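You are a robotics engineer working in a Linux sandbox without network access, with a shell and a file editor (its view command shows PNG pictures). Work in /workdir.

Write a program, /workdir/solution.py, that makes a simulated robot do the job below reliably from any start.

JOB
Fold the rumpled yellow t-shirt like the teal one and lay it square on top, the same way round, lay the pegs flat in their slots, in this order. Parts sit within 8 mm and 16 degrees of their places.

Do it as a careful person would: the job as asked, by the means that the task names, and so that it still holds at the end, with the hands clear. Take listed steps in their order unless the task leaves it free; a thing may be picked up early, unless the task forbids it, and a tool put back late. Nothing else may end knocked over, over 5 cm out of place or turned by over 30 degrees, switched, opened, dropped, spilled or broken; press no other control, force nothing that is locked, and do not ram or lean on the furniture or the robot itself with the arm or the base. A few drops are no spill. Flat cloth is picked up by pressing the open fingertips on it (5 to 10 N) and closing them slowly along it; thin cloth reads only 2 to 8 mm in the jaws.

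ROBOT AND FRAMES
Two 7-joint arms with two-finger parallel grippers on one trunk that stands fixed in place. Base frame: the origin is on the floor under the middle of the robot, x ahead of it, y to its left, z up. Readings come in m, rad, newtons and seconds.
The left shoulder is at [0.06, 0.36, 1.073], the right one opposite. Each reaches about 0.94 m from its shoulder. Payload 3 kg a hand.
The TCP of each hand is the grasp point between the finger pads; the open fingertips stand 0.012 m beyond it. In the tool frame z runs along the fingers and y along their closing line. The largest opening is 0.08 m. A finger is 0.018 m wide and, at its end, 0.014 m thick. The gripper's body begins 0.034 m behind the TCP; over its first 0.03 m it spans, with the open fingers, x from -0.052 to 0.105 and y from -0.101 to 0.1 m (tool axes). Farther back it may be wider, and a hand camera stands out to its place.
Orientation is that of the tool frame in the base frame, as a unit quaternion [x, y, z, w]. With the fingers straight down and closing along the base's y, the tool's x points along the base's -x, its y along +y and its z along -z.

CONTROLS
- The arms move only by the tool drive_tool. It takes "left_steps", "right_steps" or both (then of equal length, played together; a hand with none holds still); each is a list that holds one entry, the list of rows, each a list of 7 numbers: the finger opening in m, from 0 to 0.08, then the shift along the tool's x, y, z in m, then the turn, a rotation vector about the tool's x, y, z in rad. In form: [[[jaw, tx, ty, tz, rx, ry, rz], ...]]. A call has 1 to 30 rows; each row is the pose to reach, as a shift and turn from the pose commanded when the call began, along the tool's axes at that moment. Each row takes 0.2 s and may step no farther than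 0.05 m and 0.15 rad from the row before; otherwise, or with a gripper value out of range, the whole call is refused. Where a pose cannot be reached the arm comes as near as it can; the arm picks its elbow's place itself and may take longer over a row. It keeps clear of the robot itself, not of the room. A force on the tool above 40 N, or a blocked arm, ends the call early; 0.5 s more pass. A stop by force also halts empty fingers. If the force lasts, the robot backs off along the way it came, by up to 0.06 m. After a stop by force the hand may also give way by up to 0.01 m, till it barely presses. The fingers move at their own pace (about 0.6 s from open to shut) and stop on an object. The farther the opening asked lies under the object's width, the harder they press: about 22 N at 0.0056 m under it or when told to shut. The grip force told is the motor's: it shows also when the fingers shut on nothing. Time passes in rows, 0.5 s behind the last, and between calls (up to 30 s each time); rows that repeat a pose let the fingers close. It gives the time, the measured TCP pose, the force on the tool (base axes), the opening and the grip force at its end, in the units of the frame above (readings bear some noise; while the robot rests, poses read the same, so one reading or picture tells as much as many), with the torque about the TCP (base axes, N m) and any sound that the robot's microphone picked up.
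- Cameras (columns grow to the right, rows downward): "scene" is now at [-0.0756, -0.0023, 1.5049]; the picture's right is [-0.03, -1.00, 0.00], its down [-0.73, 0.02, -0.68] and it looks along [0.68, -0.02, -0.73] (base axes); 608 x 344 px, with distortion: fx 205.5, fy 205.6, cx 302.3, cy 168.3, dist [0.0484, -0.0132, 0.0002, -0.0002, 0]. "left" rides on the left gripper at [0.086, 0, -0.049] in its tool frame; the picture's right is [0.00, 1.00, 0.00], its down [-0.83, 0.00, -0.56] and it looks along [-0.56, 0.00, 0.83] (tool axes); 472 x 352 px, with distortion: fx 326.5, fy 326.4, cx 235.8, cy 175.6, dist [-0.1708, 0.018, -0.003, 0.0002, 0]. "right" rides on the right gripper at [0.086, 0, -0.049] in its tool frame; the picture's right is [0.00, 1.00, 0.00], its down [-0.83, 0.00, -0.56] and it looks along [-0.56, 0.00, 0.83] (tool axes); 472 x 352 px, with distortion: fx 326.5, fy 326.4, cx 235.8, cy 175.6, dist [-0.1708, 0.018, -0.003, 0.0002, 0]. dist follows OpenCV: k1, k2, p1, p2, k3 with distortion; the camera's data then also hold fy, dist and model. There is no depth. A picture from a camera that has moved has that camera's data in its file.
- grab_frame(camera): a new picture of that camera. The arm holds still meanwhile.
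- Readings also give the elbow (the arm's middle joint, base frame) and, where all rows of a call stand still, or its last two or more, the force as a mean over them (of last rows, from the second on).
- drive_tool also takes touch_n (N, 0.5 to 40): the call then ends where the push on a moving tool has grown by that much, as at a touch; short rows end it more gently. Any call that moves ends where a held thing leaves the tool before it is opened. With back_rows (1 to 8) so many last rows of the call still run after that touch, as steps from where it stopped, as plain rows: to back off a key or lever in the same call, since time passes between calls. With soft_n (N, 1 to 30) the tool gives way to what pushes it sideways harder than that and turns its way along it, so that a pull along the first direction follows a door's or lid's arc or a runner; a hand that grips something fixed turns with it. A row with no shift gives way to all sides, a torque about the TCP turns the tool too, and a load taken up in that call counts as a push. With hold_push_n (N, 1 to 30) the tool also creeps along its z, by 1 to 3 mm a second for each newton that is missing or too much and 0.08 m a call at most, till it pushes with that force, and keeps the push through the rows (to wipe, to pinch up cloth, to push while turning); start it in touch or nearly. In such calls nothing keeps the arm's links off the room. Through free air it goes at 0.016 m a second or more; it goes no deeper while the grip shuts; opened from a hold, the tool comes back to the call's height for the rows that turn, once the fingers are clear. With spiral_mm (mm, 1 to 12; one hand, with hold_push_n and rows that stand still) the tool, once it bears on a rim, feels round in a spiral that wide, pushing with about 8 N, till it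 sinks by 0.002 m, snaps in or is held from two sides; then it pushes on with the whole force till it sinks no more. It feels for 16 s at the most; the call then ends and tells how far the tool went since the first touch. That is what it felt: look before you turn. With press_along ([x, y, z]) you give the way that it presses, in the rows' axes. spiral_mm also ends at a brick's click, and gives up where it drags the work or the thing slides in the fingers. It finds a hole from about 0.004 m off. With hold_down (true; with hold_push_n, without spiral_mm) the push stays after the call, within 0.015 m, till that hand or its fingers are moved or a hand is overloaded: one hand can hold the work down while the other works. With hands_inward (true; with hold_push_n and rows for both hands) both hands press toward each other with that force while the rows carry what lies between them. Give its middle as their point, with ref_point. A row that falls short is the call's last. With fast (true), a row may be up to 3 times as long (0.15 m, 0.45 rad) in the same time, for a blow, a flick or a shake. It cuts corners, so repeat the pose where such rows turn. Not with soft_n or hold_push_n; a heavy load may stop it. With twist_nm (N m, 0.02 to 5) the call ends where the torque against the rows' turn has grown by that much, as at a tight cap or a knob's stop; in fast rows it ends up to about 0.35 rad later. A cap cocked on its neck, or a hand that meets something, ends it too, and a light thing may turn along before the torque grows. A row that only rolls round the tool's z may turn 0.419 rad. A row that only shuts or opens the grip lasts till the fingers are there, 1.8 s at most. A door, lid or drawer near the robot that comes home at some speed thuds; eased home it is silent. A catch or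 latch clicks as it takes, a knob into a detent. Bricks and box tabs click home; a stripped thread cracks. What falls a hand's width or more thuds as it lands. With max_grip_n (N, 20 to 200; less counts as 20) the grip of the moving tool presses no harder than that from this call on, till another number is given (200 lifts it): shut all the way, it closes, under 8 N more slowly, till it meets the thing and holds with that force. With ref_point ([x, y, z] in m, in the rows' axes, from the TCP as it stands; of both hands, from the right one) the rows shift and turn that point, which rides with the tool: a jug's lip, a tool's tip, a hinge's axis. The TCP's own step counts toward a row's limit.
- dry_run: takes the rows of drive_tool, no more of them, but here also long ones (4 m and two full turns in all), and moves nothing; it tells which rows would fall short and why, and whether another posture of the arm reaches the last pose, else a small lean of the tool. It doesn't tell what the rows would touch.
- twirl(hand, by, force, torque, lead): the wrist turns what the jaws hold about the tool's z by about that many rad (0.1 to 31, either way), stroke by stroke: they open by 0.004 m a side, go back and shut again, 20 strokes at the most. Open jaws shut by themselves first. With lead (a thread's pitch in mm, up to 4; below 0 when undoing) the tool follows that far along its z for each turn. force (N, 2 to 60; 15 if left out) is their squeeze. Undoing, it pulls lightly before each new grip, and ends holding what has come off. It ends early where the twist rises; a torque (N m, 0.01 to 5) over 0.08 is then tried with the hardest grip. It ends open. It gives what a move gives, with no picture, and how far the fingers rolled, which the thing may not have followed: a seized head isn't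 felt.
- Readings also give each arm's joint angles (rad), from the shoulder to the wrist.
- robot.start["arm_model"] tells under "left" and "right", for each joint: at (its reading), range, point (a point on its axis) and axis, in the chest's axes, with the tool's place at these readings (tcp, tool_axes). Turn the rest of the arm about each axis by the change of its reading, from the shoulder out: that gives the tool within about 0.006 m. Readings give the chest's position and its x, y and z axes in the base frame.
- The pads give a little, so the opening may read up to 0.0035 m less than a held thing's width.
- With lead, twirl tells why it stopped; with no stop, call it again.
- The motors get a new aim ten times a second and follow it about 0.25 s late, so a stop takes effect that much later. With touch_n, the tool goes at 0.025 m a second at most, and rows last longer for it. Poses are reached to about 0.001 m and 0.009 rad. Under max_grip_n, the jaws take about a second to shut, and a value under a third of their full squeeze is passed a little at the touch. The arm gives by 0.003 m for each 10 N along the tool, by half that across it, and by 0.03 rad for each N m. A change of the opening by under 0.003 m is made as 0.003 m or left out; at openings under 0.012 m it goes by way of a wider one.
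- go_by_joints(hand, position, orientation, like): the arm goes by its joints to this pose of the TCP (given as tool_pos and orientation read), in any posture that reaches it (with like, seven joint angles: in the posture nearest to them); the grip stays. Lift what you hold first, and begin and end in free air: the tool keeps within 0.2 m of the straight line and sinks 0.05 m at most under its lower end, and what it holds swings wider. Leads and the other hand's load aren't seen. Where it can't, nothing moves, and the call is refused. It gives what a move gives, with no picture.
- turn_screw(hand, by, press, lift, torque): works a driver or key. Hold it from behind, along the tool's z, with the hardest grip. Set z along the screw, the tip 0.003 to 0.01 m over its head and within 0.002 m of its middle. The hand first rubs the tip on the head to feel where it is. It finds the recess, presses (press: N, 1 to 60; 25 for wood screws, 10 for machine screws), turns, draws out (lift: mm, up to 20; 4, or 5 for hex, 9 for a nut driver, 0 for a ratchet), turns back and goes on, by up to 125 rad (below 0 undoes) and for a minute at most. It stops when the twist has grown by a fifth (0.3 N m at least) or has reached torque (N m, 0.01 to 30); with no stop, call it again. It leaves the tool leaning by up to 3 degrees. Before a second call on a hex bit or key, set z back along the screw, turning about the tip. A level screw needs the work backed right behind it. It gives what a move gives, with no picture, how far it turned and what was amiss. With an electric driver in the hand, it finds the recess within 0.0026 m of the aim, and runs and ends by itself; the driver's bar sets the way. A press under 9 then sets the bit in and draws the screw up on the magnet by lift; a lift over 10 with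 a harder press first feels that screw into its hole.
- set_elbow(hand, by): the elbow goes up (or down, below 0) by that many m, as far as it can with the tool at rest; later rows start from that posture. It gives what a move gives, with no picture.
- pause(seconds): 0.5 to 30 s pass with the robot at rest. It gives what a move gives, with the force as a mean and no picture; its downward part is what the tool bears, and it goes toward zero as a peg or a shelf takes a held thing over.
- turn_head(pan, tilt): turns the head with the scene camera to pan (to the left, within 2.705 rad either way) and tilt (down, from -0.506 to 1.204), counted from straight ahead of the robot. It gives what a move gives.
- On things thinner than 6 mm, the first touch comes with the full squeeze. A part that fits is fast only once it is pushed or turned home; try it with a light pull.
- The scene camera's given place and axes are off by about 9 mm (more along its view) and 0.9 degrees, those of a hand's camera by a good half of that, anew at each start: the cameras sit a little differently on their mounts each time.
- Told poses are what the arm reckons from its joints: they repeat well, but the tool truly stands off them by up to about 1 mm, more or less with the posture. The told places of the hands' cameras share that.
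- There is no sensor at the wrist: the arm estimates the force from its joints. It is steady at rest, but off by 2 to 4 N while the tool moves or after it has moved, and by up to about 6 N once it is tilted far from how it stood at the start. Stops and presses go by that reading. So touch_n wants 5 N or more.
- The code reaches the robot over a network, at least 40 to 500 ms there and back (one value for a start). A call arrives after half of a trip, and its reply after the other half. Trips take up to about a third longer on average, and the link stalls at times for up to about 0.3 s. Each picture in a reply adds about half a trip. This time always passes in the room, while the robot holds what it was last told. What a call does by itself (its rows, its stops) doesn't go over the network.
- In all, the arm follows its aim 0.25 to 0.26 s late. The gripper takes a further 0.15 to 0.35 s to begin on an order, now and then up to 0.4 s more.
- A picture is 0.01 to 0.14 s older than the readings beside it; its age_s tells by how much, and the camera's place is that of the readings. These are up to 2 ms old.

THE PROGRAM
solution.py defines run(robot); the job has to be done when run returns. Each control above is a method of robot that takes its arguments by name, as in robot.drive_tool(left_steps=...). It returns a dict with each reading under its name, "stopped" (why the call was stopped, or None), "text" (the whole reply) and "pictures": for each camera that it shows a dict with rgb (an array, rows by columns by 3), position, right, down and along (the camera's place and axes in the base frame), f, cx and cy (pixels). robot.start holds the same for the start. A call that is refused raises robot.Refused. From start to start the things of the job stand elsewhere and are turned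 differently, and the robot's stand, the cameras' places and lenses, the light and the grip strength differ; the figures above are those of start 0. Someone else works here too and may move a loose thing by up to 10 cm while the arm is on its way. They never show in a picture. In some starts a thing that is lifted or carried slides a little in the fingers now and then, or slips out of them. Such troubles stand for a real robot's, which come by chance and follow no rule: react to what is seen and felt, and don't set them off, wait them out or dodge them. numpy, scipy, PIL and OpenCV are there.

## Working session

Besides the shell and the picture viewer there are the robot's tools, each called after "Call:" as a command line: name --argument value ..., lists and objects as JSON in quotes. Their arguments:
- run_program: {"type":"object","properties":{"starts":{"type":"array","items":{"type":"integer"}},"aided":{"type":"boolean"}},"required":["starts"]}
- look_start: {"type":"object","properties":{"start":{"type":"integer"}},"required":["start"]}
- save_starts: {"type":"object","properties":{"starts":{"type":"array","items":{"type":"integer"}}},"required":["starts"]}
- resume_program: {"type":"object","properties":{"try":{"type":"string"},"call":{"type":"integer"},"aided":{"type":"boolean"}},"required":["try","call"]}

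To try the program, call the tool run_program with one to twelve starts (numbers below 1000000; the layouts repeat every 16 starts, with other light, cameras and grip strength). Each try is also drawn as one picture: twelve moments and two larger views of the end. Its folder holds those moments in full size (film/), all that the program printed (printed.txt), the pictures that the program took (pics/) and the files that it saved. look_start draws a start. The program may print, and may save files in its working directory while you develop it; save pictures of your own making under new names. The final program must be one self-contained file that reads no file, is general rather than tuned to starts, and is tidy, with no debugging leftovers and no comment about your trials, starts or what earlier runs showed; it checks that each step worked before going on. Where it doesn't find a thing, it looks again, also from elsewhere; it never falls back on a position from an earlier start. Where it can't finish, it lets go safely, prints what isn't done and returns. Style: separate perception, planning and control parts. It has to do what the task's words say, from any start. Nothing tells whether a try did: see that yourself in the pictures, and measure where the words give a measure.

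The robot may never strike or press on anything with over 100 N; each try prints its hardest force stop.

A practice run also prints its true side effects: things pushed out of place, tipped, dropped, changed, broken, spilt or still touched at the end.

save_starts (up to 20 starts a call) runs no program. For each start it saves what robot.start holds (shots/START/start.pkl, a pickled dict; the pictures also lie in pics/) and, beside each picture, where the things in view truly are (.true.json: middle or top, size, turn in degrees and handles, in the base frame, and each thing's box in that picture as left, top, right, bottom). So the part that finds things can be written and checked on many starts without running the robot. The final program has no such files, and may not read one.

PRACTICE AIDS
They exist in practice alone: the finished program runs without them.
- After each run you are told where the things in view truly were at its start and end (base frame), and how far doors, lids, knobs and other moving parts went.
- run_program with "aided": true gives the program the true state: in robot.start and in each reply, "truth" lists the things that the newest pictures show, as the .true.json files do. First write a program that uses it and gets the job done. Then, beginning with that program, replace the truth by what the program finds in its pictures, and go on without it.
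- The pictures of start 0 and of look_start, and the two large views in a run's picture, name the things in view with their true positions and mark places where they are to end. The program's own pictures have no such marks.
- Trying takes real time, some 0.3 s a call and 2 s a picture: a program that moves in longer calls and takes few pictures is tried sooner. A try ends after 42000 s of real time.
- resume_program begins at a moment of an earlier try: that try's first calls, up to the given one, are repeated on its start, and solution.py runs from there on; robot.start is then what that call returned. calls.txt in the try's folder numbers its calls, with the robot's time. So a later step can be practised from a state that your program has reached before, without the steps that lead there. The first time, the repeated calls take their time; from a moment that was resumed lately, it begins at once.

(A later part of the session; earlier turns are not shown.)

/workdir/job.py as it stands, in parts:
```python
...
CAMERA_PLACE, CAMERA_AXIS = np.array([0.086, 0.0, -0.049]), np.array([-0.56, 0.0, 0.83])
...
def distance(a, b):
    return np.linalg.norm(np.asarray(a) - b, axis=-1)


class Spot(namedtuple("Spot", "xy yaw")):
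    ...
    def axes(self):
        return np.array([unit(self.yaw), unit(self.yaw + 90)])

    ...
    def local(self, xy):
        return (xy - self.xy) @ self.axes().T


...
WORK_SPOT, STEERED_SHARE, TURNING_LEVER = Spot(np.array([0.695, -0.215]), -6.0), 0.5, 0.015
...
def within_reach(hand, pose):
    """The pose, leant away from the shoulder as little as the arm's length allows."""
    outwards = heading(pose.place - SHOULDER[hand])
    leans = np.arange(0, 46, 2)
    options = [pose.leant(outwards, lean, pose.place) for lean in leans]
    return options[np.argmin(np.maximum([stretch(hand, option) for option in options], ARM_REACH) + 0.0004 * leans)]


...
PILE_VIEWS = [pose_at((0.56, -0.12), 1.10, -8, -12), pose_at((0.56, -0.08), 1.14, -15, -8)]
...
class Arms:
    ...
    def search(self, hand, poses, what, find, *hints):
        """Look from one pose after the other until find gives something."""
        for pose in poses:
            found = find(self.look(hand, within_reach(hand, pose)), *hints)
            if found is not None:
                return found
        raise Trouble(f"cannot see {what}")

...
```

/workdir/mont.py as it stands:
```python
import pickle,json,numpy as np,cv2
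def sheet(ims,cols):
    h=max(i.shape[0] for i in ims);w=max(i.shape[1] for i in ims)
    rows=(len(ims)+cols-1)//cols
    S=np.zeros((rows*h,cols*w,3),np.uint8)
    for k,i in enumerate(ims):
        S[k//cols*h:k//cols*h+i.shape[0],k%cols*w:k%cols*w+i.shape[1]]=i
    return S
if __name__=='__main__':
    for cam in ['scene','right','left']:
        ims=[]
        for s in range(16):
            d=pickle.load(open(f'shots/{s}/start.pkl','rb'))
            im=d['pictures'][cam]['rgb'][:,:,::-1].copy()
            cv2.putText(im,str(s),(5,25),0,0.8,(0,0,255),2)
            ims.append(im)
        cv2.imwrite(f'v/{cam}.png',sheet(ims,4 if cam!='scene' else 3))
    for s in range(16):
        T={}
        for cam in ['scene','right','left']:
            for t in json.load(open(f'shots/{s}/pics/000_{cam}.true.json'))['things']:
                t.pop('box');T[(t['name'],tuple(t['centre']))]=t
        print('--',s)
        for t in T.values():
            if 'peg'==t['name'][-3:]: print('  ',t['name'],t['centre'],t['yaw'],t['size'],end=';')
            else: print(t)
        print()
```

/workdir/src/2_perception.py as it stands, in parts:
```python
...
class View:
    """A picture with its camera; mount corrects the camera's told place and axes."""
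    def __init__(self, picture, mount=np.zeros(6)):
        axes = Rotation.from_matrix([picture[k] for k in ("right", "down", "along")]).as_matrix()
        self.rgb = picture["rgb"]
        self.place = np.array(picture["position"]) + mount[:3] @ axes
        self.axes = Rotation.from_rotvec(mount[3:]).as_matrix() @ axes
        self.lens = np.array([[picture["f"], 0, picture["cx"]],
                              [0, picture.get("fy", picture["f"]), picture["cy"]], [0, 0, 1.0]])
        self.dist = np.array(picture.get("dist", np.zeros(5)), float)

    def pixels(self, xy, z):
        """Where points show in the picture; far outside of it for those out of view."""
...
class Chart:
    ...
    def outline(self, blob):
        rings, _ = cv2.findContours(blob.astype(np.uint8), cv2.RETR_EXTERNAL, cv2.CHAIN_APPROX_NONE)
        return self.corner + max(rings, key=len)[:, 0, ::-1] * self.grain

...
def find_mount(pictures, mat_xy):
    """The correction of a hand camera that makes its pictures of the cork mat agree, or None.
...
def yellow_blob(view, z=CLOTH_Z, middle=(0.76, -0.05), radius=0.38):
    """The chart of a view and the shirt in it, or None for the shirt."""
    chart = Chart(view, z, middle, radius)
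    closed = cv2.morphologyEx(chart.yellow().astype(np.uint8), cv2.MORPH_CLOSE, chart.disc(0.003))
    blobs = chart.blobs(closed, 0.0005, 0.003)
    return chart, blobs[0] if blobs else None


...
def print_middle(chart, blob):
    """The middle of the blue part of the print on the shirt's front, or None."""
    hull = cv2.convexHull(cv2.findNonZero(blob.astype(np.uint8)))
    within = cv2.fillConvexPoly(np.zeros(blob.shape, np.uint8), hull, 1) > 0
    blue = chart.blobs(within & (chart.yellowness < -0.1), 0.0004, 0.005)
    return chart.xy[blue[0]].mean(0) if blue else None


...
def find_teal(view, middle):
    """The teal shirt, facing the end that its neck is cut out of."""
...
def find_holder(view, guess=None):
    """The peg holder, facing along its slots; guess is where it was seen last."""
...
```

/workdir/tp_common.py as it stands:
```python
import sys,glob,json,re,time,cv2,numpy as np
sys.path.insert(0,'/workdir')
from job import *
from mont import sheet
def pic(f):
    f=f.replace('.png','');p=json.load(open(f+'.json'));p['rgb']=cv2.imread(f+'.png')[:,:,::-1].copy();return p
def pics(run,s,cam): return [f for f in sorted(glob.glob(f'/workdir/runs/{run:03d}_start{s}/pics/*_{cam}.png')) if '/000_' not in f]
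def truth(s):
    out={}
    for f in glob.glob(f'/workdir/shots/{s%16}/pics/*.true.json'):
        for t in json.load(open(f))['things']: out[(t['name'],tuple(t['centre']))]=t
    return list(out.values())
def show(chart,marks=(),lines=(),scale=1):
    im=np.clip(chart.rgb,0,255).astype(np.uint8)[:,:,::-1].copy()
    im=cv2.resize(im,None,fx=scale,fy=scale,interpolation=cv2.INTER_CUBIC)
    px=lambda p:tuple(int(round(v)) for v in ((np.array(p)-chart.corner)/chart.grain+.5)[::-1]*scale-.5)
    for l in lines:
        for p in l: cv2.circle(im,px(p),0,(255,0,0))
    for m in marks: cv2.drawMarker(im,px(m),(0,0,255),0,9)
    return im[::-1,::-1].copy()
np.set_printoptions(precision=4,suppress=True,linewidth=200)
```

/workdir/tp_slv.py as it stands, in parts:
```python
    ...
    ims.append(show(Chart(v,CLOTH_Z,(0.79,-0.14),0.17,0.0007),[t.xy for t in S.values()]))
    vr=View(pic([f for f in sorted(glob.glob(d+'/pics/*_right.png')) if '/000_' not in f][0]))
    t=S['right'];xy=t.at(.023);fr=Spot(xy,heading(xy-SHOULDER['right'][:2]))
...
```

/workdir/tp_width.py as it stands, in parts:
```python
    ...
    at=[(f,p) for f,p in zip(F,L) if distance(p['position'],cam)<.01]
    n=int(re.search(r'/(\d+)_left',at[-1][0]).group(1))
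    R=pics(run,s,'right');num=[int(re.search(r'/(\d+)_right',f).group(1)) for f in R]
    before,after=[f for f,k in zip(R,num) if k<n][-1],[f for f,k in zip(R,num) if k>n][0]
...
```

Call:
run_program --starts '[128,129,130,131,132,133,134,135,136,137,138,139]'

```text
start 128: the program ran to its end; ended at 445 s after 195 calls; force stops 0; side effects: none; picture: runs/040_start128/film.png
truly, at the start (base frame, m): yellow t-shirt middle [0.821, -0.126, 0.772], its own corners (two of the hem, then the upper outer ends) [[0.742, -0.13, 0.741], [0.814, -0.122, 0.741], [0.87, -0.224, 0.741], [0.766, -0.049, 0.741]], the middle of its top edge [0.905, -0.148, 0.745], 21% lying open; peg holder middle [0.862, 0.3, 0.753], turned -92.0 degrees; red peg middle [0.747, 0.37, 0.754], turned -8.0 degrees; red peg middle [0.745, 0.304, 0.754], turned -178.0 degrees; red peg middle [0.742, 0.238, 0.754], turned 3.0 degrees; red peg middle [0.643, 0.348, 0.754], turned 167.0 degrees; red peg middle [0.64, 0.268, 0.754], turned -16.0 degrees
truly, at the end (base frame, m): yellow t-shirt middle [0.777, -0.501, 0.801], its own corners (two of the hem, then the upper outer ends) [[0.857, -0.484, 0.789], [0.857, -0.516, 0.793], [0.81, -0.458, 0.789], [0.798, -0.545, 0.799]], the middle of its top edge [0.897, -0.498, 0.787], 28% lying open; peg holder middle [0.86, 0.299, 0.753], turned -92.0 degrees; red peg middle [0.864, 0.371, 0.762], turned -9.0 degrees; red peg middle [0.859, 0.3, 0.762], turned 178.0 degrees; red peg middle [0.856, 0.23, 0.762], turned -3.0 degrees; red peg middle [0.86, 0.337, 0.762], turned -178.0 degrees; red peg middle [0.857, 0.266, 0.762], turned -1.0 degrees; cork mat middle [0.757, 0.304, 0.743], turned -92.0 degrees; folded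 teal t-shirt middle [0.782, -0.497, 0.777], turned -92.0 degrees; folded red t-shirt middle [0.78, -0.496, 0.756], turned -94.0 degrees; white laundry board middle [0.779, -0.494, 0.743], turned -93.0 degrees; hall door lever middle [0.589, -0.834, 1.021], turned to -0.0 degrees (shut 0.0, open 40.0)
truly, parts that move: hall door lever turns from 0 (shut) to 40 (open) degrees: -0 at the start, -0 to -0 on the way, -0 at the end

start 129: the program ran to its end; ended at 335 s after 185 calls; force stops 0; side effects: none; picture: runs/040_start129/film.png
truly, at the start (base frame, m): yellow t-shirt middle [0.821, -0.126, 0.772], its own corners (two of the hem, then the upper outer ends) [[0.742, -0.13, 0.741], [0.814, -0.122, 0.741], [0.87, -0.225, 0.741], [0.766, -0.049, 0.741]], the middle of its top edge [0.905, -0.149, 0.745], 21% lying open; peg holder middle [0.864, 0.285, 0.753], turned -90.0 degrees; red peg middle [0.748, 0.352, 0.754], turned -6.0 degrees; red peg middle [0.747, 0.286, 0.754], turned -176.0 degrees; red peg middle [0.747, 0.22, 0.754], turned 5.0 degrees; red peg middle [0.645, 0.327, 0.754], turned 169.0 degrees; red peg middle [0.644, 0.247, 0.754], turned -14.0 degrees; cork mat middle [0.759, 0.286, 0.743], turned -90.0 degrees
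truly, at the end (base frame, m): yellow t-shirt middle [0.755, -0.457, 0.801], its own corners (two of the hem, then the upper outer ends) [[0.829, -0.429, 0.789], [0.832, -0.451, 0.802], [0.761, -0.409, 0.789], [0.785, -0.495, 0.803]], the middle of its top edge [0.866, -0.415, 0.785], 28% lying open; peg holder middle [0.863, 0.286, 0.753], turned -90.0 degrees; red peg middle [0.862, 0.358, 0.762], turned -5.0 degrees; red peg middle [0.862, 0.287, 0.762], turned -180.0 degrees; red peg middle [0.862, 0.219, 0.762], turned 1.0 degrees; red peg middle [0.862, 0.324, 0.762], turned -174.0 degrees; red peg middle [0.863, 0.256, 0.762], turned -5.0 degrees; cork mat middle [0.759, 0.286, 0.743], turned -90.0 degrees; folded teal t-shirt middle [0.753, -0.455, 0.777], turned -71.0 degrees; folded red t-shirt middle [0.75, -0.449, 0.756], turned -74.0 degrees; white laundry board middle [0.751, -0.454, 0.743], turned -72.0 degrees; hall door lever middle [0.588, -0.834, 1.021], turned to -0.0 degrees (shut 0.0, open 40.0)
truly, parts that move: hall door lever turns from 0 (shut) to 40 (open) degrees: -0 at the start, -0 to -0 on the way, -0 at the end

start 130: the program ran to its end; ended at 356 s after 203 calls; force stops 0; side effects: none; picture: runs/040_start130/film.png
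truly, at the start (base frame, m): yellow t-shirt middle [0.821, -0.126, 0.772], its own corners (two of the hem, then the upper outer ends) [[0.742, -0.13, 0.741], [0.814, -0.122, 0.741], [0.87, -0.225, 0.741], [0.766, -0.049, 0.741]], the middle of its top edge [0.905, -0.149, 0.745], 21% lying open; peg holder middle [0.863, 0.295, 0.753], turned -90.0 degrees; red peg middle [0.746, 0.361, 0.754], turned -6.0 degrees; red peg middle [0.746, 0.295, 0.754], turned -176.0 degrees; red peg middle [0.746, 0.229, 0.754], turned 5.0 degrees; red peg middle [0.643, 0.335, 0.754], turned 169.0 degrees; red peg middle [0.643, 0.255, 0.754], turned -14.0 degrees
truly, at the end (base frame, m): yellow t-shirt middle [0.721, -0.511, 0.8], its own corners (two of the hem, then the upper outer ends) [[0.784, -0.505, 0.793], [0.799, -0.537, 0.789], [0.742, -0.468, 0.789], [0.749, -0.557, 0.796]], the middle of its top edge [0.845, -0.506, 0.788], 29% lying open; peg holder middle [0.859, 0.293, 0.753], turned -91.0 degrees; red peg middle [0.859, 0.365, 0.762], turned -6.0 degrees; red peg middle [0.858, 0.294, 0.762], turned -178.0 degrees; red peg middle [0.859, 0.225, 0.762], turned -1.0 degrees; red peg middle [0.858, 0.328, 0.762], turned -180.0 degrees; red peg middle [0.859, 0.263, 0.762], turned -6.0 degrees; cork mat middle [0.758, 0.295, 0.743], turned -90.0 degrees; folded teal t-shirt middle [0.731, -0.509, 0.777], turned -89.0 degrees; folded red t-shirt middle [0.729, -0.505, 0.756], turned -92.0 degrees; white laundry board middle [0.728, -0.507, 0.743], turned -90.0 degrees; hall door lever middle [0.588, -0.834, 1.021], turned to -0.0 degrees (shut 0.0, open 40.0)
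truly, parts that move: hall door lever turns from 0 (shut) to 40 (open) degrees: -0 at the start, -0 to -0 on the way, -0 at the end

start 131: the program ran to its end; ended at 329 s after 180 calls; force stops 0; side effects: none; picture: runs/040_start131/film.png
truly, at the start (base frame, m): yellow t-shirt middle [0.821, -0.126, 0.772], its own corners (two of the hem, then the upper outer ends) [[0.742, -0.13, 0.741], [0.814, -0.122, 0.741], [0.87, -0.224, 0.741], [0.766, -0.049, 0.741]], the middle of its top edge [0.905, -0.148, 0.745], 21% lying open; peg holder middle [0.863, 0.295, 0.753], turned -90.0 degrees; red peg middle [0.746, 0.361, 0.754], turned -6.0 degrees; red peg middle [0.746, 0.295, 0.754], turned -176.0 degrees; red peg middle [0.746, 0.229, 0.754], turned 5.0 degrees; red peg middle [0.643, 0.335, 0.754], turned 169.0 degrees; red peg middle [0.643, 0.255, 0.754], turned -14.0 degrees; cork mat middle [0.758, 0.295, 0.743], turned -90.0 degrees
truly, at the end (base frame, m): yellow t-shirt middle [0.725, -0.421, 0.801], its own corners (two of the hem, then the upper outer ends) [[0.801, -0.409, 0.789], [0.795, -0.444, 0.798], [0.742, -0.387, 0.788], [0.748, -0.464, 0.802]], the middle of its top edge [0.846, -0.414, 0.783], 28% lying open; peg holder middle [0.862, 0.295, 0.753], turned -90.0 degrees; red peg middle [0.861, 0.363, 0.762], turned 0.0 degrees; red peg middle [0.86, 0.296, 0.762], turned 180.0 degrees; red peg middle [0.86, 0.228, 0.762], turned 1.0 degrees; red peg middle [0.86, 0.333, 0.762], turned -174.0 degrees; red peg middle [0.861, 0.265, 0.762], turned -6.0 degrees; cork mat middle [0.758, 0.295, 0.743], turned -90.0 degrees; folded teal t-shirt middle [0.727, -0.419, 0.777], turned -88.0 degrees; folded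 red t-shirt middle [0.726, -0.415, 0.756], turned -91.0 degrees; white laundry board middle [0.724, -0.416, 0.743], turned -89.0 degrees; hall door lever middle [0.589, -0.834, 1.021], turned to -0.0 degrees (shut 0.0, open 40.0)
truly, parts that move: hall door lever turns from 0 (shut) to 40 (open) degrees: -0 at the start, -0 to -0 on the way, -0 at the end

start 132: the program ran to its end; ended at 378 s after 202 calls; force stops 0; side effects: none; picture: runs/040_start132/film.png
truly, at the start (base frame, m): yellow t-shirt middle [0.821, -0.126, 0.772], its own corners (two of the hem, then the upper outer ends) [[0.742, -0.13, 0.741], [0.814, -0.122, 0.741], [0.87, -0.225, 0.741], [0.766, -0.049, 0.741]], the middle of its top edge [0.905, -0.149, 0.745], 21% lying open; peg holder middle [0.863, 0.295, 0.753], turned -90.0 degrees; red peg middle [0.746, 0.361, 0.754], turned -6.0 degrees; red peg middle [0.746, 0.295, 0.754], turned -176.0 degrees; red peg middle [0.746, 0.229, 0.754], turned 5.0 degrees; red peg middle [0.643, 0.335, 0.754], turned 169.0 degrees; red peg middle [0.643, 0.255, 0.754], turned -14.0 degrees
truly, at the end (base frame, m): yellow t-shirt middle [0.755, -0.517, 0.801], its own corners (two of the hem, then the upper outer ends) [[0.832, -0.512, 0.792], [0.827, -0.53, 0.798], [0.786, -0.477, 0.789], [0.77, -0.564, 0.8]], the middle of its top edge [0.875, -0.509, 0.786], 27% lying open; peg holder middle [0.861, 0.295, 0.753], turned -90.0 degrees; red peg middle [0.859, 0.295, 0.762], turned 1.0 degrees; red peg middle [0.86, 0.33, 0.762], turned 180.0 degrees; red peg middle [0.86, 0.226, 0.762], turned 1.0 degrees; red peg middle [0.86, 0.365, 0.762], turned -179.0 degrees; red peg middle [0.86, 0.261,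 0.762], turned 1.0 degrees; cork mat middle [0.758, 0.295, 0.743], turned -90.0 degrees; folded teal t-shirt middle [0.757, -0.514, 0.777], turned -91.0 degrees; folded red t-shirt middle [0.755, -0.512, 0.756], turned -93.0 degrees; white laundry board middle [0.755, -0.511, 0.743], turned -91.0 degrees; hall door lever middle [0.588, -0.834, 1.021], turned to -0.0 degrees (shut 0.0, open 40.0)
truly, parts that move: hall door lever turns from 0 (shut) to 40 (open) degrees: -0 at the start, -0 to -0 on the way, -0 at the end

start 133: the program ran to its end; ended at 328 s after 195 calls; force stops 0; side effects: none; picture: runs/040_start133/film.png
truly, at the start (base frame, m): yellow t-shirt middle [0.821, -0.126, 0.772], its own corners (two of the hem, then the upper outer ends) [[0.742, -0.13, 0.741], [0.814, -0.122, 0.741], [0.87, -0.225, 0.741], [0.766, -0.049, 0.741]], the middle of its top edge [0.905, -0.149, 0.745], 21% lying open; peg holder middle [0.863, 0.29, 0.753], turned -90.0 degrees; red peg middle [0.747, 0.356, 0.754], turned -6.0 degrees; red peg middle [0.746, 0.29, 0.754], turned -176.0 degrees; red peg middle [0.746, 0.224, 0.754], turned 5.0 degrees; red peg middle [0.643, 0.33, 0.754], turned 169.0 degrees; red peg middle [0.643, 0.25, 0.754], turned -14.0 degrees
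truly, at the end (base frame, m): yellow t-shirt middle [0.766, -0.442, 0.801], its own corners (two of the hem, then the upper outer ends) [[0.835, -0.438, 0.796], [0.845, -0.493, 0.802], [0.789, -0.399, 0.789], [0.777, -0.478, 0.802]], the middle of its top edge [0.888, -0.436, 0.788], 28% lying open; peg holder middle [0.861, 0.289, 0.753], turned -90.0 degrees; red peg middle [0.859, 0.358, 0.762], turned 0.0 degrees; red peg middle [0.86, 0.29, 0.762], turned -179.0 degrees; red peg middle [0.86, 0.222, 0.762], turned 1.0 degrees; red peg middle [0.859, 0.324, 0.762], turned 180.0 degrees; red peg middle [0.86, 0.259, 0.762], turned -6.0 degrees; cork mat middle [0.758, 0.29, 0.743], turned -90.0 degrees; folded teal t-shirt middle [0.775, -0.444, 0.777], turned -88.0 degrees; folded red t-shirt middle [0.774, -0.439, 0.756], turned -90.0 degrees; white laundry board middle [0.772, -0.44, 0.743], turned -89.0 degrees; hall door lever middle [0.588, -0.834, 1.021], turned to -0.0 degrees (shut 0.0, open 40.0)
truly, parts that move: hall door lever turns from 0 (shut) to 40 (open) degrees: -0 at the start, -0 to -0 on the way, -0 at the end

start 134: the program ran to its end; ended at 334 s after 185 calls; force stops 0; side effects: none; picture: runs/040_start134/film.png
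truly, at the start (base frame, m): yellow t-shirt middle [0.821, -0.126, 0.772], its own corners (two of the hem, then the upper outer ends) [[0.742, -0.13, 0.741], [0.814, -0.122, 0.741], [0.87, -0.225, 0.741], [0.766, -0.049, 0.741]], the middle of its top edge [0.905, -0.149, 0.745], 21% lying open; peg holder middle [0.862, 0.264, 0.753], turned -92.0 degrees; red peg middle [0.746, 0.333, 0.754], turned -8.0 degrees; red peg middle [0.745, 0.267, 0.754], turned -178.0 degrees; red peg middle [0.743, 0.201, 0.754], turned 3.0 degrees; red peg middle [0.643, 0.309, 0.754], turned 167.0 degrees; red peg middle [0.641, 0.229, 0.754], turned -16.0 degrees; cork mat middle [0.757, 0.266, 0.743], turned -92.0 degrees
truly, at the end (base frame, m): yellow t-shirt middle [0.725, -0.468, 0.802], its own corners (two of the hem, then the upper outer ends) [[0.799, -0.44, 0.789], [0.802, -0.47, 0.795], [0.749, -0.42, 0.789], [0.76, -0.508, 0.8]], the middle of its top edge [0.844, -0.446, 0.786], 28% lying open; peg holder middle [0.858, 0.264, 0.753], turned -92.0 degrees; red peg middle [0.86, 0.333, 0.762], turned -1.0 degrees; red peg middle [0.858, 0.265, 0.762], turned 177.0 degrees; red peg middle [0.855, 0.195, 0.762], turned 0.0 degrees; red peg middle [0.858, 0.301, 0.762], turned -180.0 degrees; red peg middle [0.856, 0.232, 0.762], turned -2.0 degrees; cork mat middle [0.757, 0.266, 0.743], turned -92.0 degrees; folded teal t-shirt middle [0.729, -0.466, 0.777], turned -83.0 degrees; folded red t-shirt middle [0.729, -0.458, 0.756], turned -85.0 degrees; white laundry board middle [0.727, -0.464, 0.743], turned -83.0 degrees; hall door lever middle [0.588, -0.834, 1.021], turned to -0.0 degrees (shut 0.0, open 40.0)
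truly, parts that move: hall door lever turns from 0 (shut) to 40 (open) degrees: -0 at the start, -0 to -0 on the way, -0 at the end

start 135: the program ran to its end; ended at 350 s after 185 calls; force stops 0; side effects: none; picture: runs/040_start135/film.png
truly, at the start (base frame, m): yellow t-shirt middle [0.821, -0.126, 0.772], its own corners (two of the hem, then the upper outer ends) [[0.742, -0.13, 0.741], [0.814, -0.122, 0.741], [0.87, -0.225, 0.741], [0.766, -0.049, 0.741]], the middle of its top edge [0.905, -0.149, 0.745], 21% lying open; peg holder middle [0.863, 0.295, 0.753], turned -90.0 degrees; red peg middle [0.746, 0.361, 0.754], turned -6.0 degrees; red peg middle [0.746, 0.295, 0.754], turned -176.0 degrees; red peg middle [0.746, 0.229, 0.754], turned 5.0 degrees; red peg middle [0.643, 0.335, 0.754], turned 169.0 degrees; red peg middle [0.643, 0.255, 0.754], turned -14.0 degrees; cork mat middle [0.758, 0.295, 0.743], turned -90.0 degrees
truly, at the end (base frame, m): yellow t-shirt middle [0.763, -0.452, 0.802], its own corners (two of the hem, then the upper outer ends) [[0.836, -0.419, 0.789], [0.839, -0.462, 0.792], [0.783, -0.41, 0.788], [0.778, -0.48, 0.799]], the middle of its top edge [0.881, -0.426, 0.787], 29% lying open; peg holder middle [0.86, 0.295, 0.753], turned -90.0 degrees; red peg middle [0.86, 0.363, 0.762], turned 1.0 degrees; red peg middle [0.859, 0.299, 0.762], turned -175.0 degrees; red peg middle [0.859, 0.227, 0.762], turned 0.0 degrees; red peg middle [0.86, 0.333, 0.762], turned -175.0 degrees; red peg middle [0.859, 0.263, 0.762], turned -2.0 degrees; cork mat middle [0.758, 0.295, 0.743], turned -90.0 degrees; folded teal t-shirt middle [0.769, -0.453, 0.777], turned -80.0 degrees; folded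 red t-shirt middle [0.768, -0.444, 0.756], turned -83.0 degrees; white laundry board middle [0.765, -0.45, 0.743], turned -82.0 degrees; hall door lever middle [0.588, -0.834, 1.021], turned to -0.0 degrees (shut 0.0, open 40.0)
truly, parts that move: hall door lever turns from 0 (shut) to 40 (open) degrees: -0 at the start, -0 to -0 on the way, -0 at the end

start 136: the program ran to its end; ended at 311 s after 185 calls; force stops 0; side effects: none; picture: runs/040_start136/film.png
truly, at the start (base frame, m): yellow t-shirt middle [0.821, -0.126, 0.772], its own corners (two of the hem, then the upper outer ends) [[0.742, -0.13, 0.741], [0.814, -0.122, 0.741], [0.87, -0.224, 0.741], [0.766, -0.049, 0.741]], the middle of its top edge [0.905, -0.148, 0.745], 21% lying open; peg holder middle [0.863, 0.295, 0.753], turned -90.0 degrees; red peg middle [0.746, 0.361, 0.754], turned -6.0 degrees; red peg middle [0.746, 0.295, 0.754], turned -176.0 degrees; red peg middle [0.746, 0.229, 0.754], turned 5.0 degrees; red peg middle [0.643, 0.335, 0.754], turned 169.0 degrees; red peg middle [0.643, 0.255, 0.754], turned -14.0 degrees; cork mat middle [0.758, 0.295, 0.743], turned -90.0 degrees
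truly, at the end (base frame, m): yellow t-shirt middle [0.755, -0.483, 0.802], its own corners (two of the hem, then the upper outer ends) [[0.823, -0.487, 0.789], [0.825, -0.53, 0.79], [0.789, -0.453, 0.789], [0.776, -0.478, 0.801]], the middle of its top edge [0.874, -0.5, 0.788], 29% lying open; peg holder middle [0.862, 0.294, 0.753], turned -90.0 degrees; red peg middle [0.862, 0.366, 0.762], turned -6.0 degrees; red peg middle [0.862, 0.295, 0.762], turned 180.0 degrees; red peg middle [0.861, 0.225, 0.762], turned -1.0 degrees; red peg middle [0.862, 0.329, 0.762], turned 179.0 degrees; red peg middle [0.861, 0.259, 0.762], turned 0.0 degrees; cork mat middle [0.758, 0.295, 0.743], turned -90.0 degrees; folded teal t-shirt middle [0.759, -0.495, 0.777], turned -101.0 degrees; folded red t-shirt middle [0.758, -0.495, 0.756], turned -104.0 degrees; white laundry board middle [0.758, -0.493, 0.743], turned -102.0 degrees; hall door lever middle [0.589, -0.834, 1.021], turned to -0.0 degrees (shut 0.0, open 40.0)
truly, parts that move: hall door lever turns from 0 (shut) to 40 (open) degrees: -0 at the start, -0 to -0 on the way, -0 at the end

start 137: the program ran to its end; ended at 330 s after 191 calls; force stops 0; side effects: none; picture: runs/040_start137/film.png
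truly, at the start (base frame, m): yellow t-shirt middle [0.821, -0.126, 0.772], its own corners (two of the hem, then the upper outer ends) [[0.742, -0.13, 0.741], [0.814, -0.122, 0.741], [0.87, -0.225, 0.741], [0.766, -0.049, 0.741]], the middle of its top edge [0.905, -0.149, 0.745], 21% lying open; peg holder middle [0.857, 0.292, 0.753], turned -96.0 degrees; red peg middle [0.748, 0.37, 0.754], turned -12.0 degrees; red peg middle [0.741, 0.305, 0.754], turned 178.0 degrees; red peg middle [0.733, 0.239, 0.754], turned -1.0 degrees; red peg middle [0.642, 0.356, 0.754], turned 163.0 degrees; red peg middle [0.634, 0.276, 0.754], turned -20.0 degrees; cork mat middle [0.752, 0.303, 0.743], turned -96.0 degrees
truly, at the end (base frame, m): yellow t-shirt middle [0.768, -0.492, 0.801], its own corners (two of the hem, then the upper outer ends) [[0.836, -0.505, 0.79], [0.826, -0.533, 0.798], [0.8, -0.459, 0.789], [0.782, -0.541, 0.801]], the middle of its top edge [0.888, -0.517, 0.789], 28% lying open; peg holder middle [0.855, 0.292, 0.753], turned -95.0 degrees; red peg middle [0.86, 0.361, 0.762], turned -5.0 degrees; red peg middle [0.854, 0.293, 0.762], turned 176.0 degrees; red peg middle [0.848, 0.224, 0.762], turned -5.0 degrees; red peg middle [0.856, 0.327, 0.762], turned 174.0 degrees; red peg middle [0.851, 0.259, 0.762], turned -4.0 degrees; cork mat middle [0.752, 0.303, 0.743], turned -96.0 degrees; folded teal t-shirt middle [0.777, -0.492, 0.777], turned -104.0 degrees; folded red t-shirt middle [0.775, -0.49, 0.756], turned -107.0 degrees; white laundry board middle [0.776, -0.489, 0.743], turned -105.0 degrees; hall door lever middle [0.588, -0.834, 1.021], turned to -0.0 degrees (shut 0.0, open 40.0)
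truly, parts that move: hall door lever turns from 0 (shut) to 40 (open) degrees: -0 at the start, -0 to -0 on the way, -0 at the end

start 138: the program ran to its end; ended at 393 s after 235 calls; force stops 0; side effects: none; picture: runs/040_start138/film.png
truly, at the start (base frame, m): yellow t-shirt middle [0.821, -0.126, 0.772], its own corners (two of the hem, then the upper outer ends) [[0.742, -0.13, 0.741], [0.814, -0.122, 0.741], [0.87, -0.225, 0.741], [0.766, -0.049, 0.741]], the middle of its top edge [0.905, -0.149, 0.745], 21% lying open; peg holder middle [0.861, 0.27, 0.753], turned -95.0 degrees; red peg middle [0.751, 0.346, 0.754], turned -11.0 degrees; red peg middle [0.745, 0.281, 0.754], turned 179.0 degrees; red peg middle [0.739, 0.215, 0.754], turned 0.0 degrees; red peg middle [0.646, 0.33, 0.754], turned 164.0 degrees; red peg middle [0.639, 0.251, 0.754], turned -19.0 degrees; cork mat middle [0.757, 0.28, 0.743], turned -95.0 degrees
truly, at the end (base frame, m): yellow t-shirt middle [0.759, -0.503, 0.801], its own corners (two of the hem, then the upper outer ends) [[0.839, -0.485, 0.789], [0.839, -0.518, 0.798], [0.787, -0.462, 0.789], [0.785, -0.551, 0.796]], the middle of its top edge [0.879, -0.493, 0.788], 28% lying open; peg holder middle [0.86, 0.27, 0.753], turned -95.0 degrees; red peg middle [0.865, 0.338, 0.762], turned -5.0 degrees; red peg middle [0.859, 0.271, 0.762], turned 174.0 degrees; red peg middle [0.853, 0.202, 0.762], turned -5.0 degrees; red peg middle [0.863, 0.307, 0.762], turned -178.0 degrees; red peg middle [0.857, 0.239, 0.762], turned -7.0 degrees; cork mat middle [0.757, 0.28, 0.743], turned -95.0 degrees; folded teal t-shirt middle [0.767, -0.499, 0.777], turned -89.0 degrees; folded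 red t-shirt middle [0.765, -0.496, 0.756], turned -92.0 degrees; white laundry board middle [0.765, -0.498, 0.743], turned -89.0 degrees; hall door lever middle [0.588, -0.834, 1.021], turned to -0.0 degrees (shut 0.0, open 40.0)
truly, parts that move: hall door lever turns from 0 (shut) to 40 (open) degrees: -0 at the start, -0 to -0 on the way, -0 at the end

start 139: the program ran to its end; ended at 334 s after 186 calls; force stops 0; side effects: none; picture: runs/040_start139/film.png
truly, at the start (base frame, m): yellow t-shirt middle [0.821, -0.126, 0.772], its own corners (two of the hem, then the upper outer ends) [[0.742, -0.13, 0.741], [0.814, -0.122, 0.741], [0.87, -0.225, 0.741], [0.766, -0.049, 0.741]], the middle of its top edge [0.905, -0.149, 0.745], 21% lying open; peg holder middle [0.863, 0.304, 0.753], turned -96.0 degrees; red peg middle [0.754, 0.382, 0.754], turned -12.0 degrees; red peg middle [0.747, 0.317, 0.754], turned 178.0 degrees; red peg middle [0.739, 0.251, 0.754], turned -1.0 degrees; red peg middle [0.649, 0.368, 0.754], turned 163.0 degrees; red peg middle [0.64, 0.289, 0.754], turned -20.0 degrees; cork mat middle [0.759, 0.316, 0.743], turned -96.0 degrees
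truly, at the end (base frame, m): yellow t-shirt middle [0.757, -0.475, 0.801], its own corners (two of the hem, then the upper outer ends) [[0.826, -0.447, 0.79], [0.821, -0.485, 0.793], [0.779, -0.427, 0.789], [0.787, -0.517, 0.809]], the middle of its top edge [0.872, -0.438, 0.787], 28% lying open; peg holder middle [0.862, 0.304, 0.753], turned -97.0 degrees; red peg middle [0.868, 0.372, 0.762], turned -5.0 degrees; red peg middle [0.861, 0.308, 0.762], turned 179.0 degrees; red peg middle [0.852, 0.236, 0.762], turned -7.0 degrees; red peg middle [0.865, 0.338, 0.762], turned 173.0 degrees; red peg middle [0.856, 0.272, 0.762], turned -7.0 degrees; cork mat middle [0.759, 0.316, 0.743], turned -96.0 degrees; folded teal t-shirt middle [0.761, -0.47, 0.777], turned -76.0 degrees; folded red t-shirt middle [0.76, -0.46, 0.756], turned -79.0 degrees; white laundry board middle [0.759, -0.467, 0.743], turned -77.0 degrees; hall door lever middle [0.588, -0.834, 1.021], turned to -0.0 degrees (shut 0.0, open 40.0)
truly, parts that move: hall door lever turns from 0 (shut) to 40 (open) degrees: -0 at the start, -0 to -0 on the way, -0 at the end
```

```bash
cd /workdir; cmp solution.py v/job40.py && echo same; for s in $(seq 128 139); do echo -n "$s: [$(cat runs/040_start$s/printed.txt | head -3)] "; done; echo; python3 tp_final.py 40 $(seq 128 139); python3 tp_width.py 40 $(seq 128 139); for s in 128 130 131 132 133 137 138; do echo -n "$s: "; ls runs/040_start$s/pics | grep png | sed 's/_left.png/L/;s/_right.png/R/' | tr '\n' ' '; echo; done
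```

```text
same
128: [] 129: [] 130: [] 131: [] 132: [] 133: [] 134: [] 135: [] 136: [] 137: [] 138: [] 139: [] 
128 edge gaps near,right,far,left [-1. -4. 10.  2.] size [[227. 185.]] [[216. 179.]] turn -0.9
129 edge gaps near,right,far,left [ 9. -2. 12.  3.] size [[220. 184.]] [[217. 178.]] turn -1.2
130 edge gaps near,right,far,left [-5. -6.  2.  5.] size [[224. 190.]] [[217. 179.]] turn -1.0
131 edge gaps near,right,far,left [ 5. -7. 19.  5.] size [[230. 191.]] [[216. 178.]] turn -2.1
132 edge gaps near,right,far,left [-1. -4. 14.  1.] size [[231. 183.]] [[216. 178.]] turn -2.5
133 edge gaps near,right,far,left [ 1. -1.  5.  6.] size [[220. 185.]] [[215. 178.]] turn -1.2
134 edge gaps near,right,far,left [-1. -2.  9.  3.] size [[227. 183.]] [[217. 179.]] turn -1.0
135 edge gaps near,right,far,left [ 3. -4.  4.  6.] size [[217. 189.]] [[217. 179.]] turn -0.3
136 edge gaps near,right,far,left [-1.  6. -1. 23.] size [[216. 195.]] [[216. 178.]] turn 1.3
137 edge gaps near,right,far,left [-5. -1.  6.  3.] size [[228. 183.]] [[217. 179.]] turn -2.1
138 edge gaps near,right,far,left [-3. -5.  2.  2.] size [[221. 185.]] [[216. 178.]] turn -1.8
139 edge gaps near,right,far,left [-3. -4. 19.  1.] size [[238. 184.]] [[217. 179.]] turn -3.8
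128 teal 180 (-89,90) | teal 177 (-85,92) | yel 189 185 181 (-93,91) | yel 183 179 175 (-89,89)
129 teal 180 (-89,91) | teal 174 (-83,91) | yel 189 185 181 (-92,93) | yel 180 176 172 (-83,93)
130 teal 181 (-90,91) | teal 187 (-88,99) | yel 195 191 187 (-96,96) | yel 200 195 191 (-91,104)
131 teal 179 (-89,90) | teal 183 (-87,96) | yel 196 192 188 (-97,95) | yel 197 193 188 (-91,101)
132 teal 179 (-89,90) | teal 181 (-95,87) | yel 188 184 180 (-94,90) | yel 189 185 180 (-97,88)
133 teal 179 (-90,90) | teal 186 (-89,97) | yel 191 187 182 (-91,96) | yel 196 192 187 (-88,104)
134 teal 180 (-90,91) | teal 185 (-87,98) | yel 188 184 180 (-91,93) | yel 190 186 182 (-89,97)
135 teal 180 (-89,90) | teal 183 (-91,92) | yel 195 190 186 (-93,96) | yel 197 193 189 (-93,99)
136 teal 179 (-89,90) | teal 180 (-88,93) | yel 203 198 194 (-84,115) | yel 197 193 188 (-80,113)
137 teal 180 (-90,90) | teal 181 (-90,91) | yel 187 183 179 (-91,93) | yel 187 183 179 (-90,93)
138 teal 179 (-89,90) | teal 174 (-87,87) | yel 188 185 181 (-94,91) | yel 182 178 174 (-91,87)
139 teal 180 (-90,91) | teal 179 (-91,88) | yel 189 185 181 (-94,91) | yel 183 179 176 (-94,85)
128: 000L 000R 000_scene.png 003L 006L 009L 011L 014L 016L 020L 022R 035L 050L 053R 060R 067R 071L 073L 091L 095R 101R 108R 114R 120R 123L 125L 134L 141L 143L 145L 147L 156L 163L 165L 167L 169L 178L 184L 186L 188L 191L 199L 206L 208L 210L 212L 221L 227L 229L 231L 
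130: 000L 000R 000_scene.png 003L 006L 008L 011L 013L 016L 019L 022R 034L 049L 051R 058R 065R 069L 071L 089L 092R 099R 105R 108L 110L 119L 126L 128L 130L 132L 141L 148L 150L 152L 154L 163L 169L 171L 173L 176L 184L 191L 193L 195L 197L 205L 214L 216L 225L 231L 233L 235L 
131: 000L 000R 000_scene.png 003L 006L 008L 011L 013L 016L 019L 022R 034L 048L 050R 058R 062L 064L 083L 086R 093R 099R 102L 105L 113L 120L 122L 125L 127L 136L 142L 145L 147L 149L 158L 164L 166L 169L 171L 179L 186L 188L 190L 192L 201L 208L 210L 212L 
132: 000L 000R 000_scene.png 003L 006L 008L 011L 013L 016L 020L 022R 034L 049L 051R 058R 065R 069L 071L 090L 093R 101R 107R 110L 113L 121L 128L 130L 139L 146L 148L 150L 152L 161L 167L 169L 172L 174L 182L 189L 191L 193L 195L 204L 211L 213L 215L 217L 225L 232L 234L 236L 
133: 000L 000R 000_scene.png 004L 006L 008L 011L 013L 016L 019L 022R 034L 049L 051R 058R 065R 069L 071L 089L 093R 099R 106R 109L 111L 120L 127L 129L 131L 133L 142L 148L 151L 153L 155L 163L 166L 174L 181L 183L 185L 187L 196L 202L 204L 206L 209L 217L 224L 226L 228L 
137: 000L 000R 000_scene.png 003L 006L 008L 011L 013L 016L 019L 022R 034L 049L 051R 058R 065R 069L 071L 089L 093R 099R 106R 109L 111L 115L 118L 126L 133L 135L 137L 139L 148L 155L 157L 159L 161L 170L 176L 178L 180L 183L 191L 198L 200L 202L 204L 213L 219L 221L 223L 
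138: 000L 000R 000_scene.png 003L 006L 008L 011L 013L 016L 020L 022R 034L 049L 051R 058R 065R 069L 071L 089L 093R 099R 107R 110L 112L 121L 128L 130L 132L 134L 143L 145L 154L 160L 162L 165L 167L 175L 182L 184L 186L 188L 197L 203L 205L 207L 210L 219L 221L 223L 225L 232L 234L 236L 238L 249L 251L 259L 266L 268L 270L 
```

View /workdir/v/a.png

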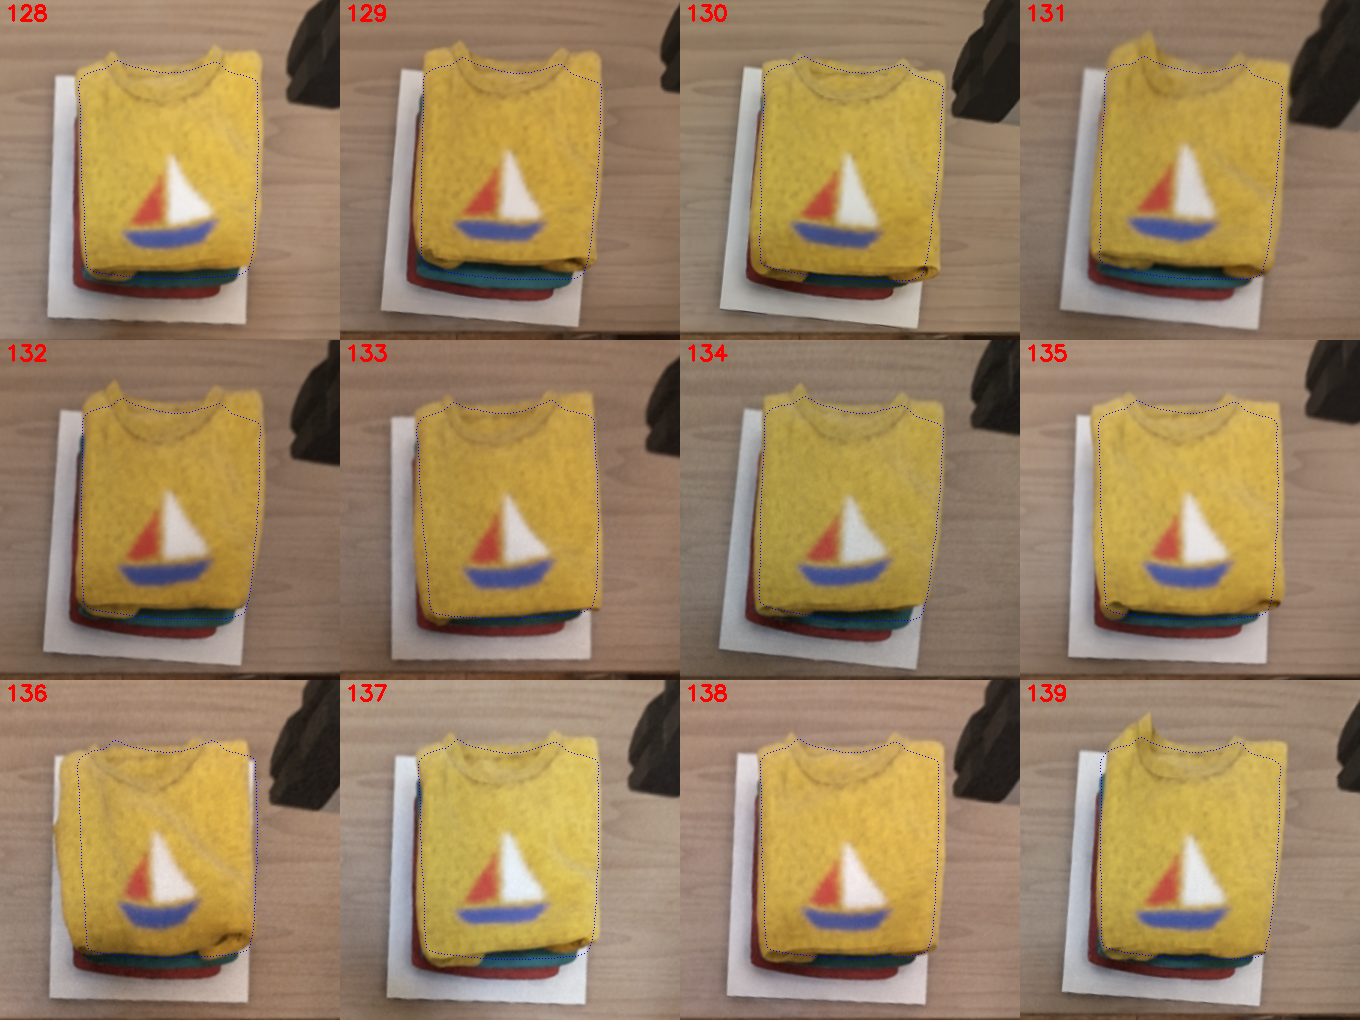

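View /workdir/v/b.png

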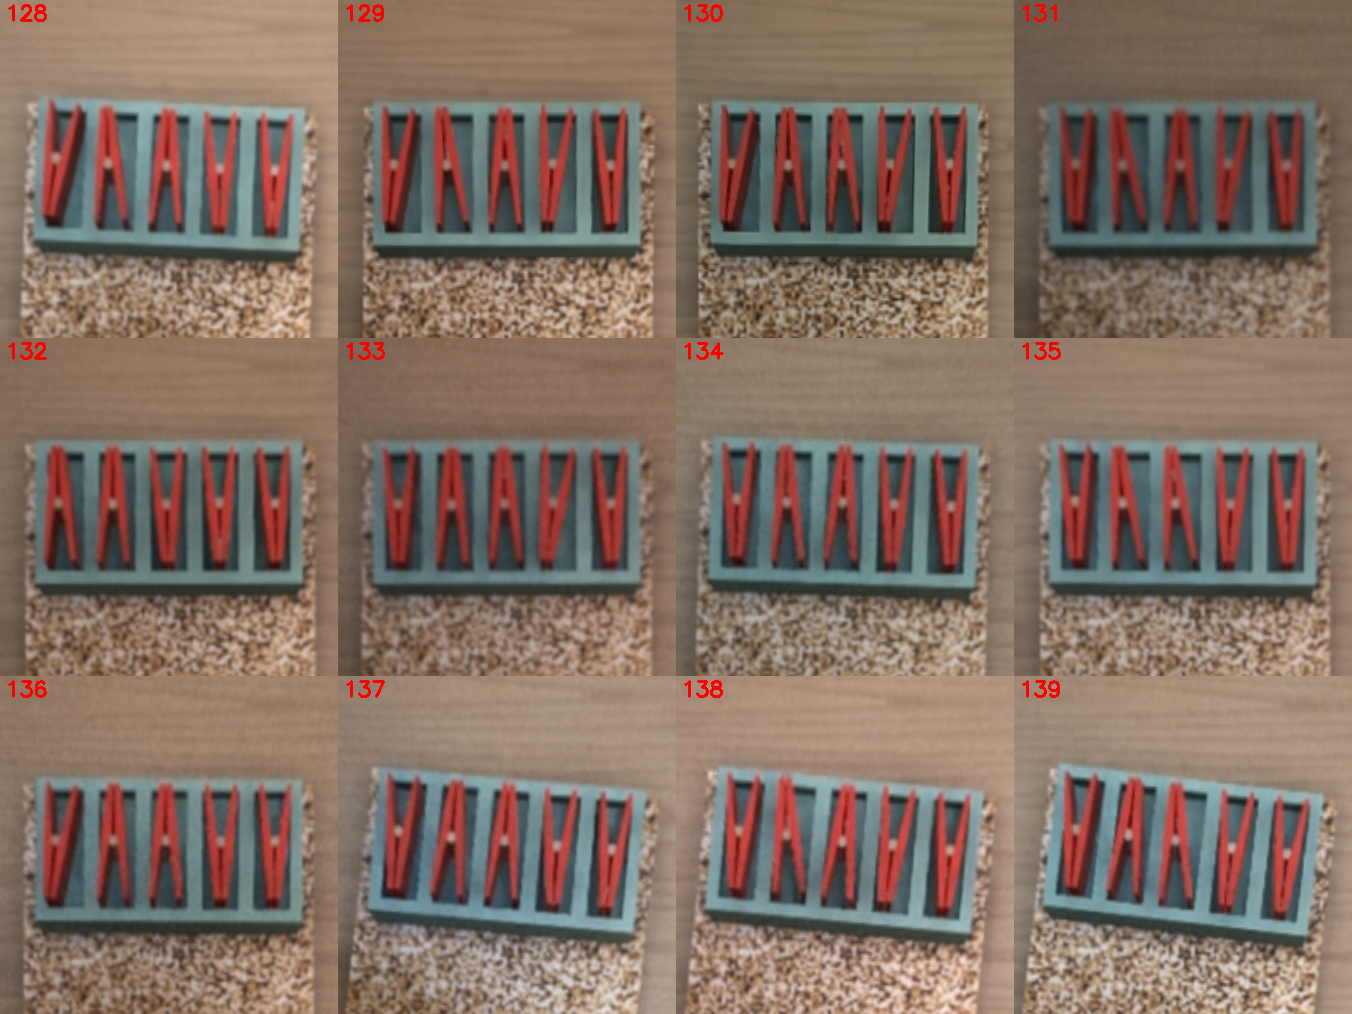

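```bash
cd /workdir; cat > tp_tip.py <<'E'
# triangulate the far corners of the packet from the left and right cameras, tied together at the print
from tp_common import *
run=int(sys.argv[1]);ims=[]
P=within_reach('left',PILE_VIEWS[0]);cam=P.place+P.axes@CAMERA_PLACE
for s in map(int,sys.argv[2:]):
    F=pics(run,s,'left');L=[pic(f) for f in F]
    m=find_mount(L[1:5],find_holder(View(L[0])).at(-.15))
    at=[(f,p) for f,p in zip(F,L) if distance(p['position'],cam)<.01]
    n=int(re.search(r'/(\d+)_left',at[-1][0]).group(1))
    after=[f for f in pics(run,s,'right') if int(re.search(r'/(\d+)_right',f).group(1))>n][0]
    teal=find_teal(View(at[0][1],m),WORK_SPOT.xy);V=[View(at[-1][1],m),View(pic(after))];Z=.812
    C=[yellow_blob(v,Z,teal.spot.xy,.2) for v in V];pm=[print_middle(*c) for c in C]
    tips=[]
    for (c,b),p in zip(C,pm):
        line=c.outline(b)+pm[0]-p;a,l=teal.spot.local(line).T;k=(l>.025)&(l<.075)
        tips.append(line[k][a[k]>a[k].max()-.0015].mean(0))
    sl=[(t-v.place[:2])/(v.place[2]-Z) for t,v in zip(tips,V)];d=sl[0]-sl[1];h=(tips[0]-tips[1])[1]/d[1]
    t=teal.spot.local(tips[0]-h*sl[0]);ta=teal.spot.local(teal.outline)[:,0].max()
    print(s,'left collar point z %.3f ahead %.0f (apparent %.0f) teal far edge %.0f'%(Z+h,t[0]*1000,teal.spot.local(tips[0])[0]*1000,ta*1000))
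    for p in(at[-1][1],pic(after)):
        v=View(p);u,w=v.pixels(teal.spot.at(.06),.81).astype(int);im=p['rgb'][::-1,::-1,::-1];u,w=471-u,351-w
        im=cv2.resize(cv2.getRectSubPix(im.copy(),(200,150),(int(u),int(w))),(400,300),interpolation=cv2.INTER_CUBIC);cv2.putText(im,str(s),(5,20),0,.7,(0,0,255),2)
        if s in(131,139,136,134): ims.append(im)
cv2.imwrite('v/a.png',sheet(ims,4))
E
python3 tp_tip.py 40 $(seq 128 139); python3 - <<'E'
from tp_common import *
ims=[]
for s,ns in((130,(197,205,214)),(132,(113,121,128)),(133,(155,163,166)),(137,(109,111,115)),(138,(134,143,210,219,221,232,238,249))):
    for n in ns:
        im=cv2.resize(cv2.imread(f'runs/040_start{s}/pics/{n:03d}_left.png'),None,fx=.6,fy=.6);cv2.putText(im,f'{s}:{n}',(5,20),0,.6,(0,0,255),2);ims.append(im)
cv2.imwrite('v/b.png',sheet(ims,5))
E
```

```text
128 left collar point z 0.783 ahead 133 (apparent 106) teal far edge 109
129 left collar point z 0.785 ahead 140 (apparent 114) teal far edge 110
130 left collar point z 0.789 ahead 123 (apparent 102) teal far edge 110
131 left collar point z 0.802 ahead 132 (apparent 122) teal far edge 110
132 left collar point z 0.783 ahead 142 (apparent 115) teal far edge 109
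133 left collar point z 0.785 ahead 128 (apparent 104) teal far edge 109
134 left collar point z 0.793 ahead 129 (apparent 111) teal far edge 110
135 left collar point z 0.787 ahead 127 (apparent 104) teal far edge 110
136 left collar point z 0.835 ahead 75 (apparent 95) teal far edge 109
137 left collar point z 0.795 ahead 121 (apparent 105) teal far edge 110
138 left collar point z 0.779 ahead 132 (apparent 103) teal far edge 109
139 left collar point z 0.813 ahead 122 (apparent 123) teal far edge 110
```

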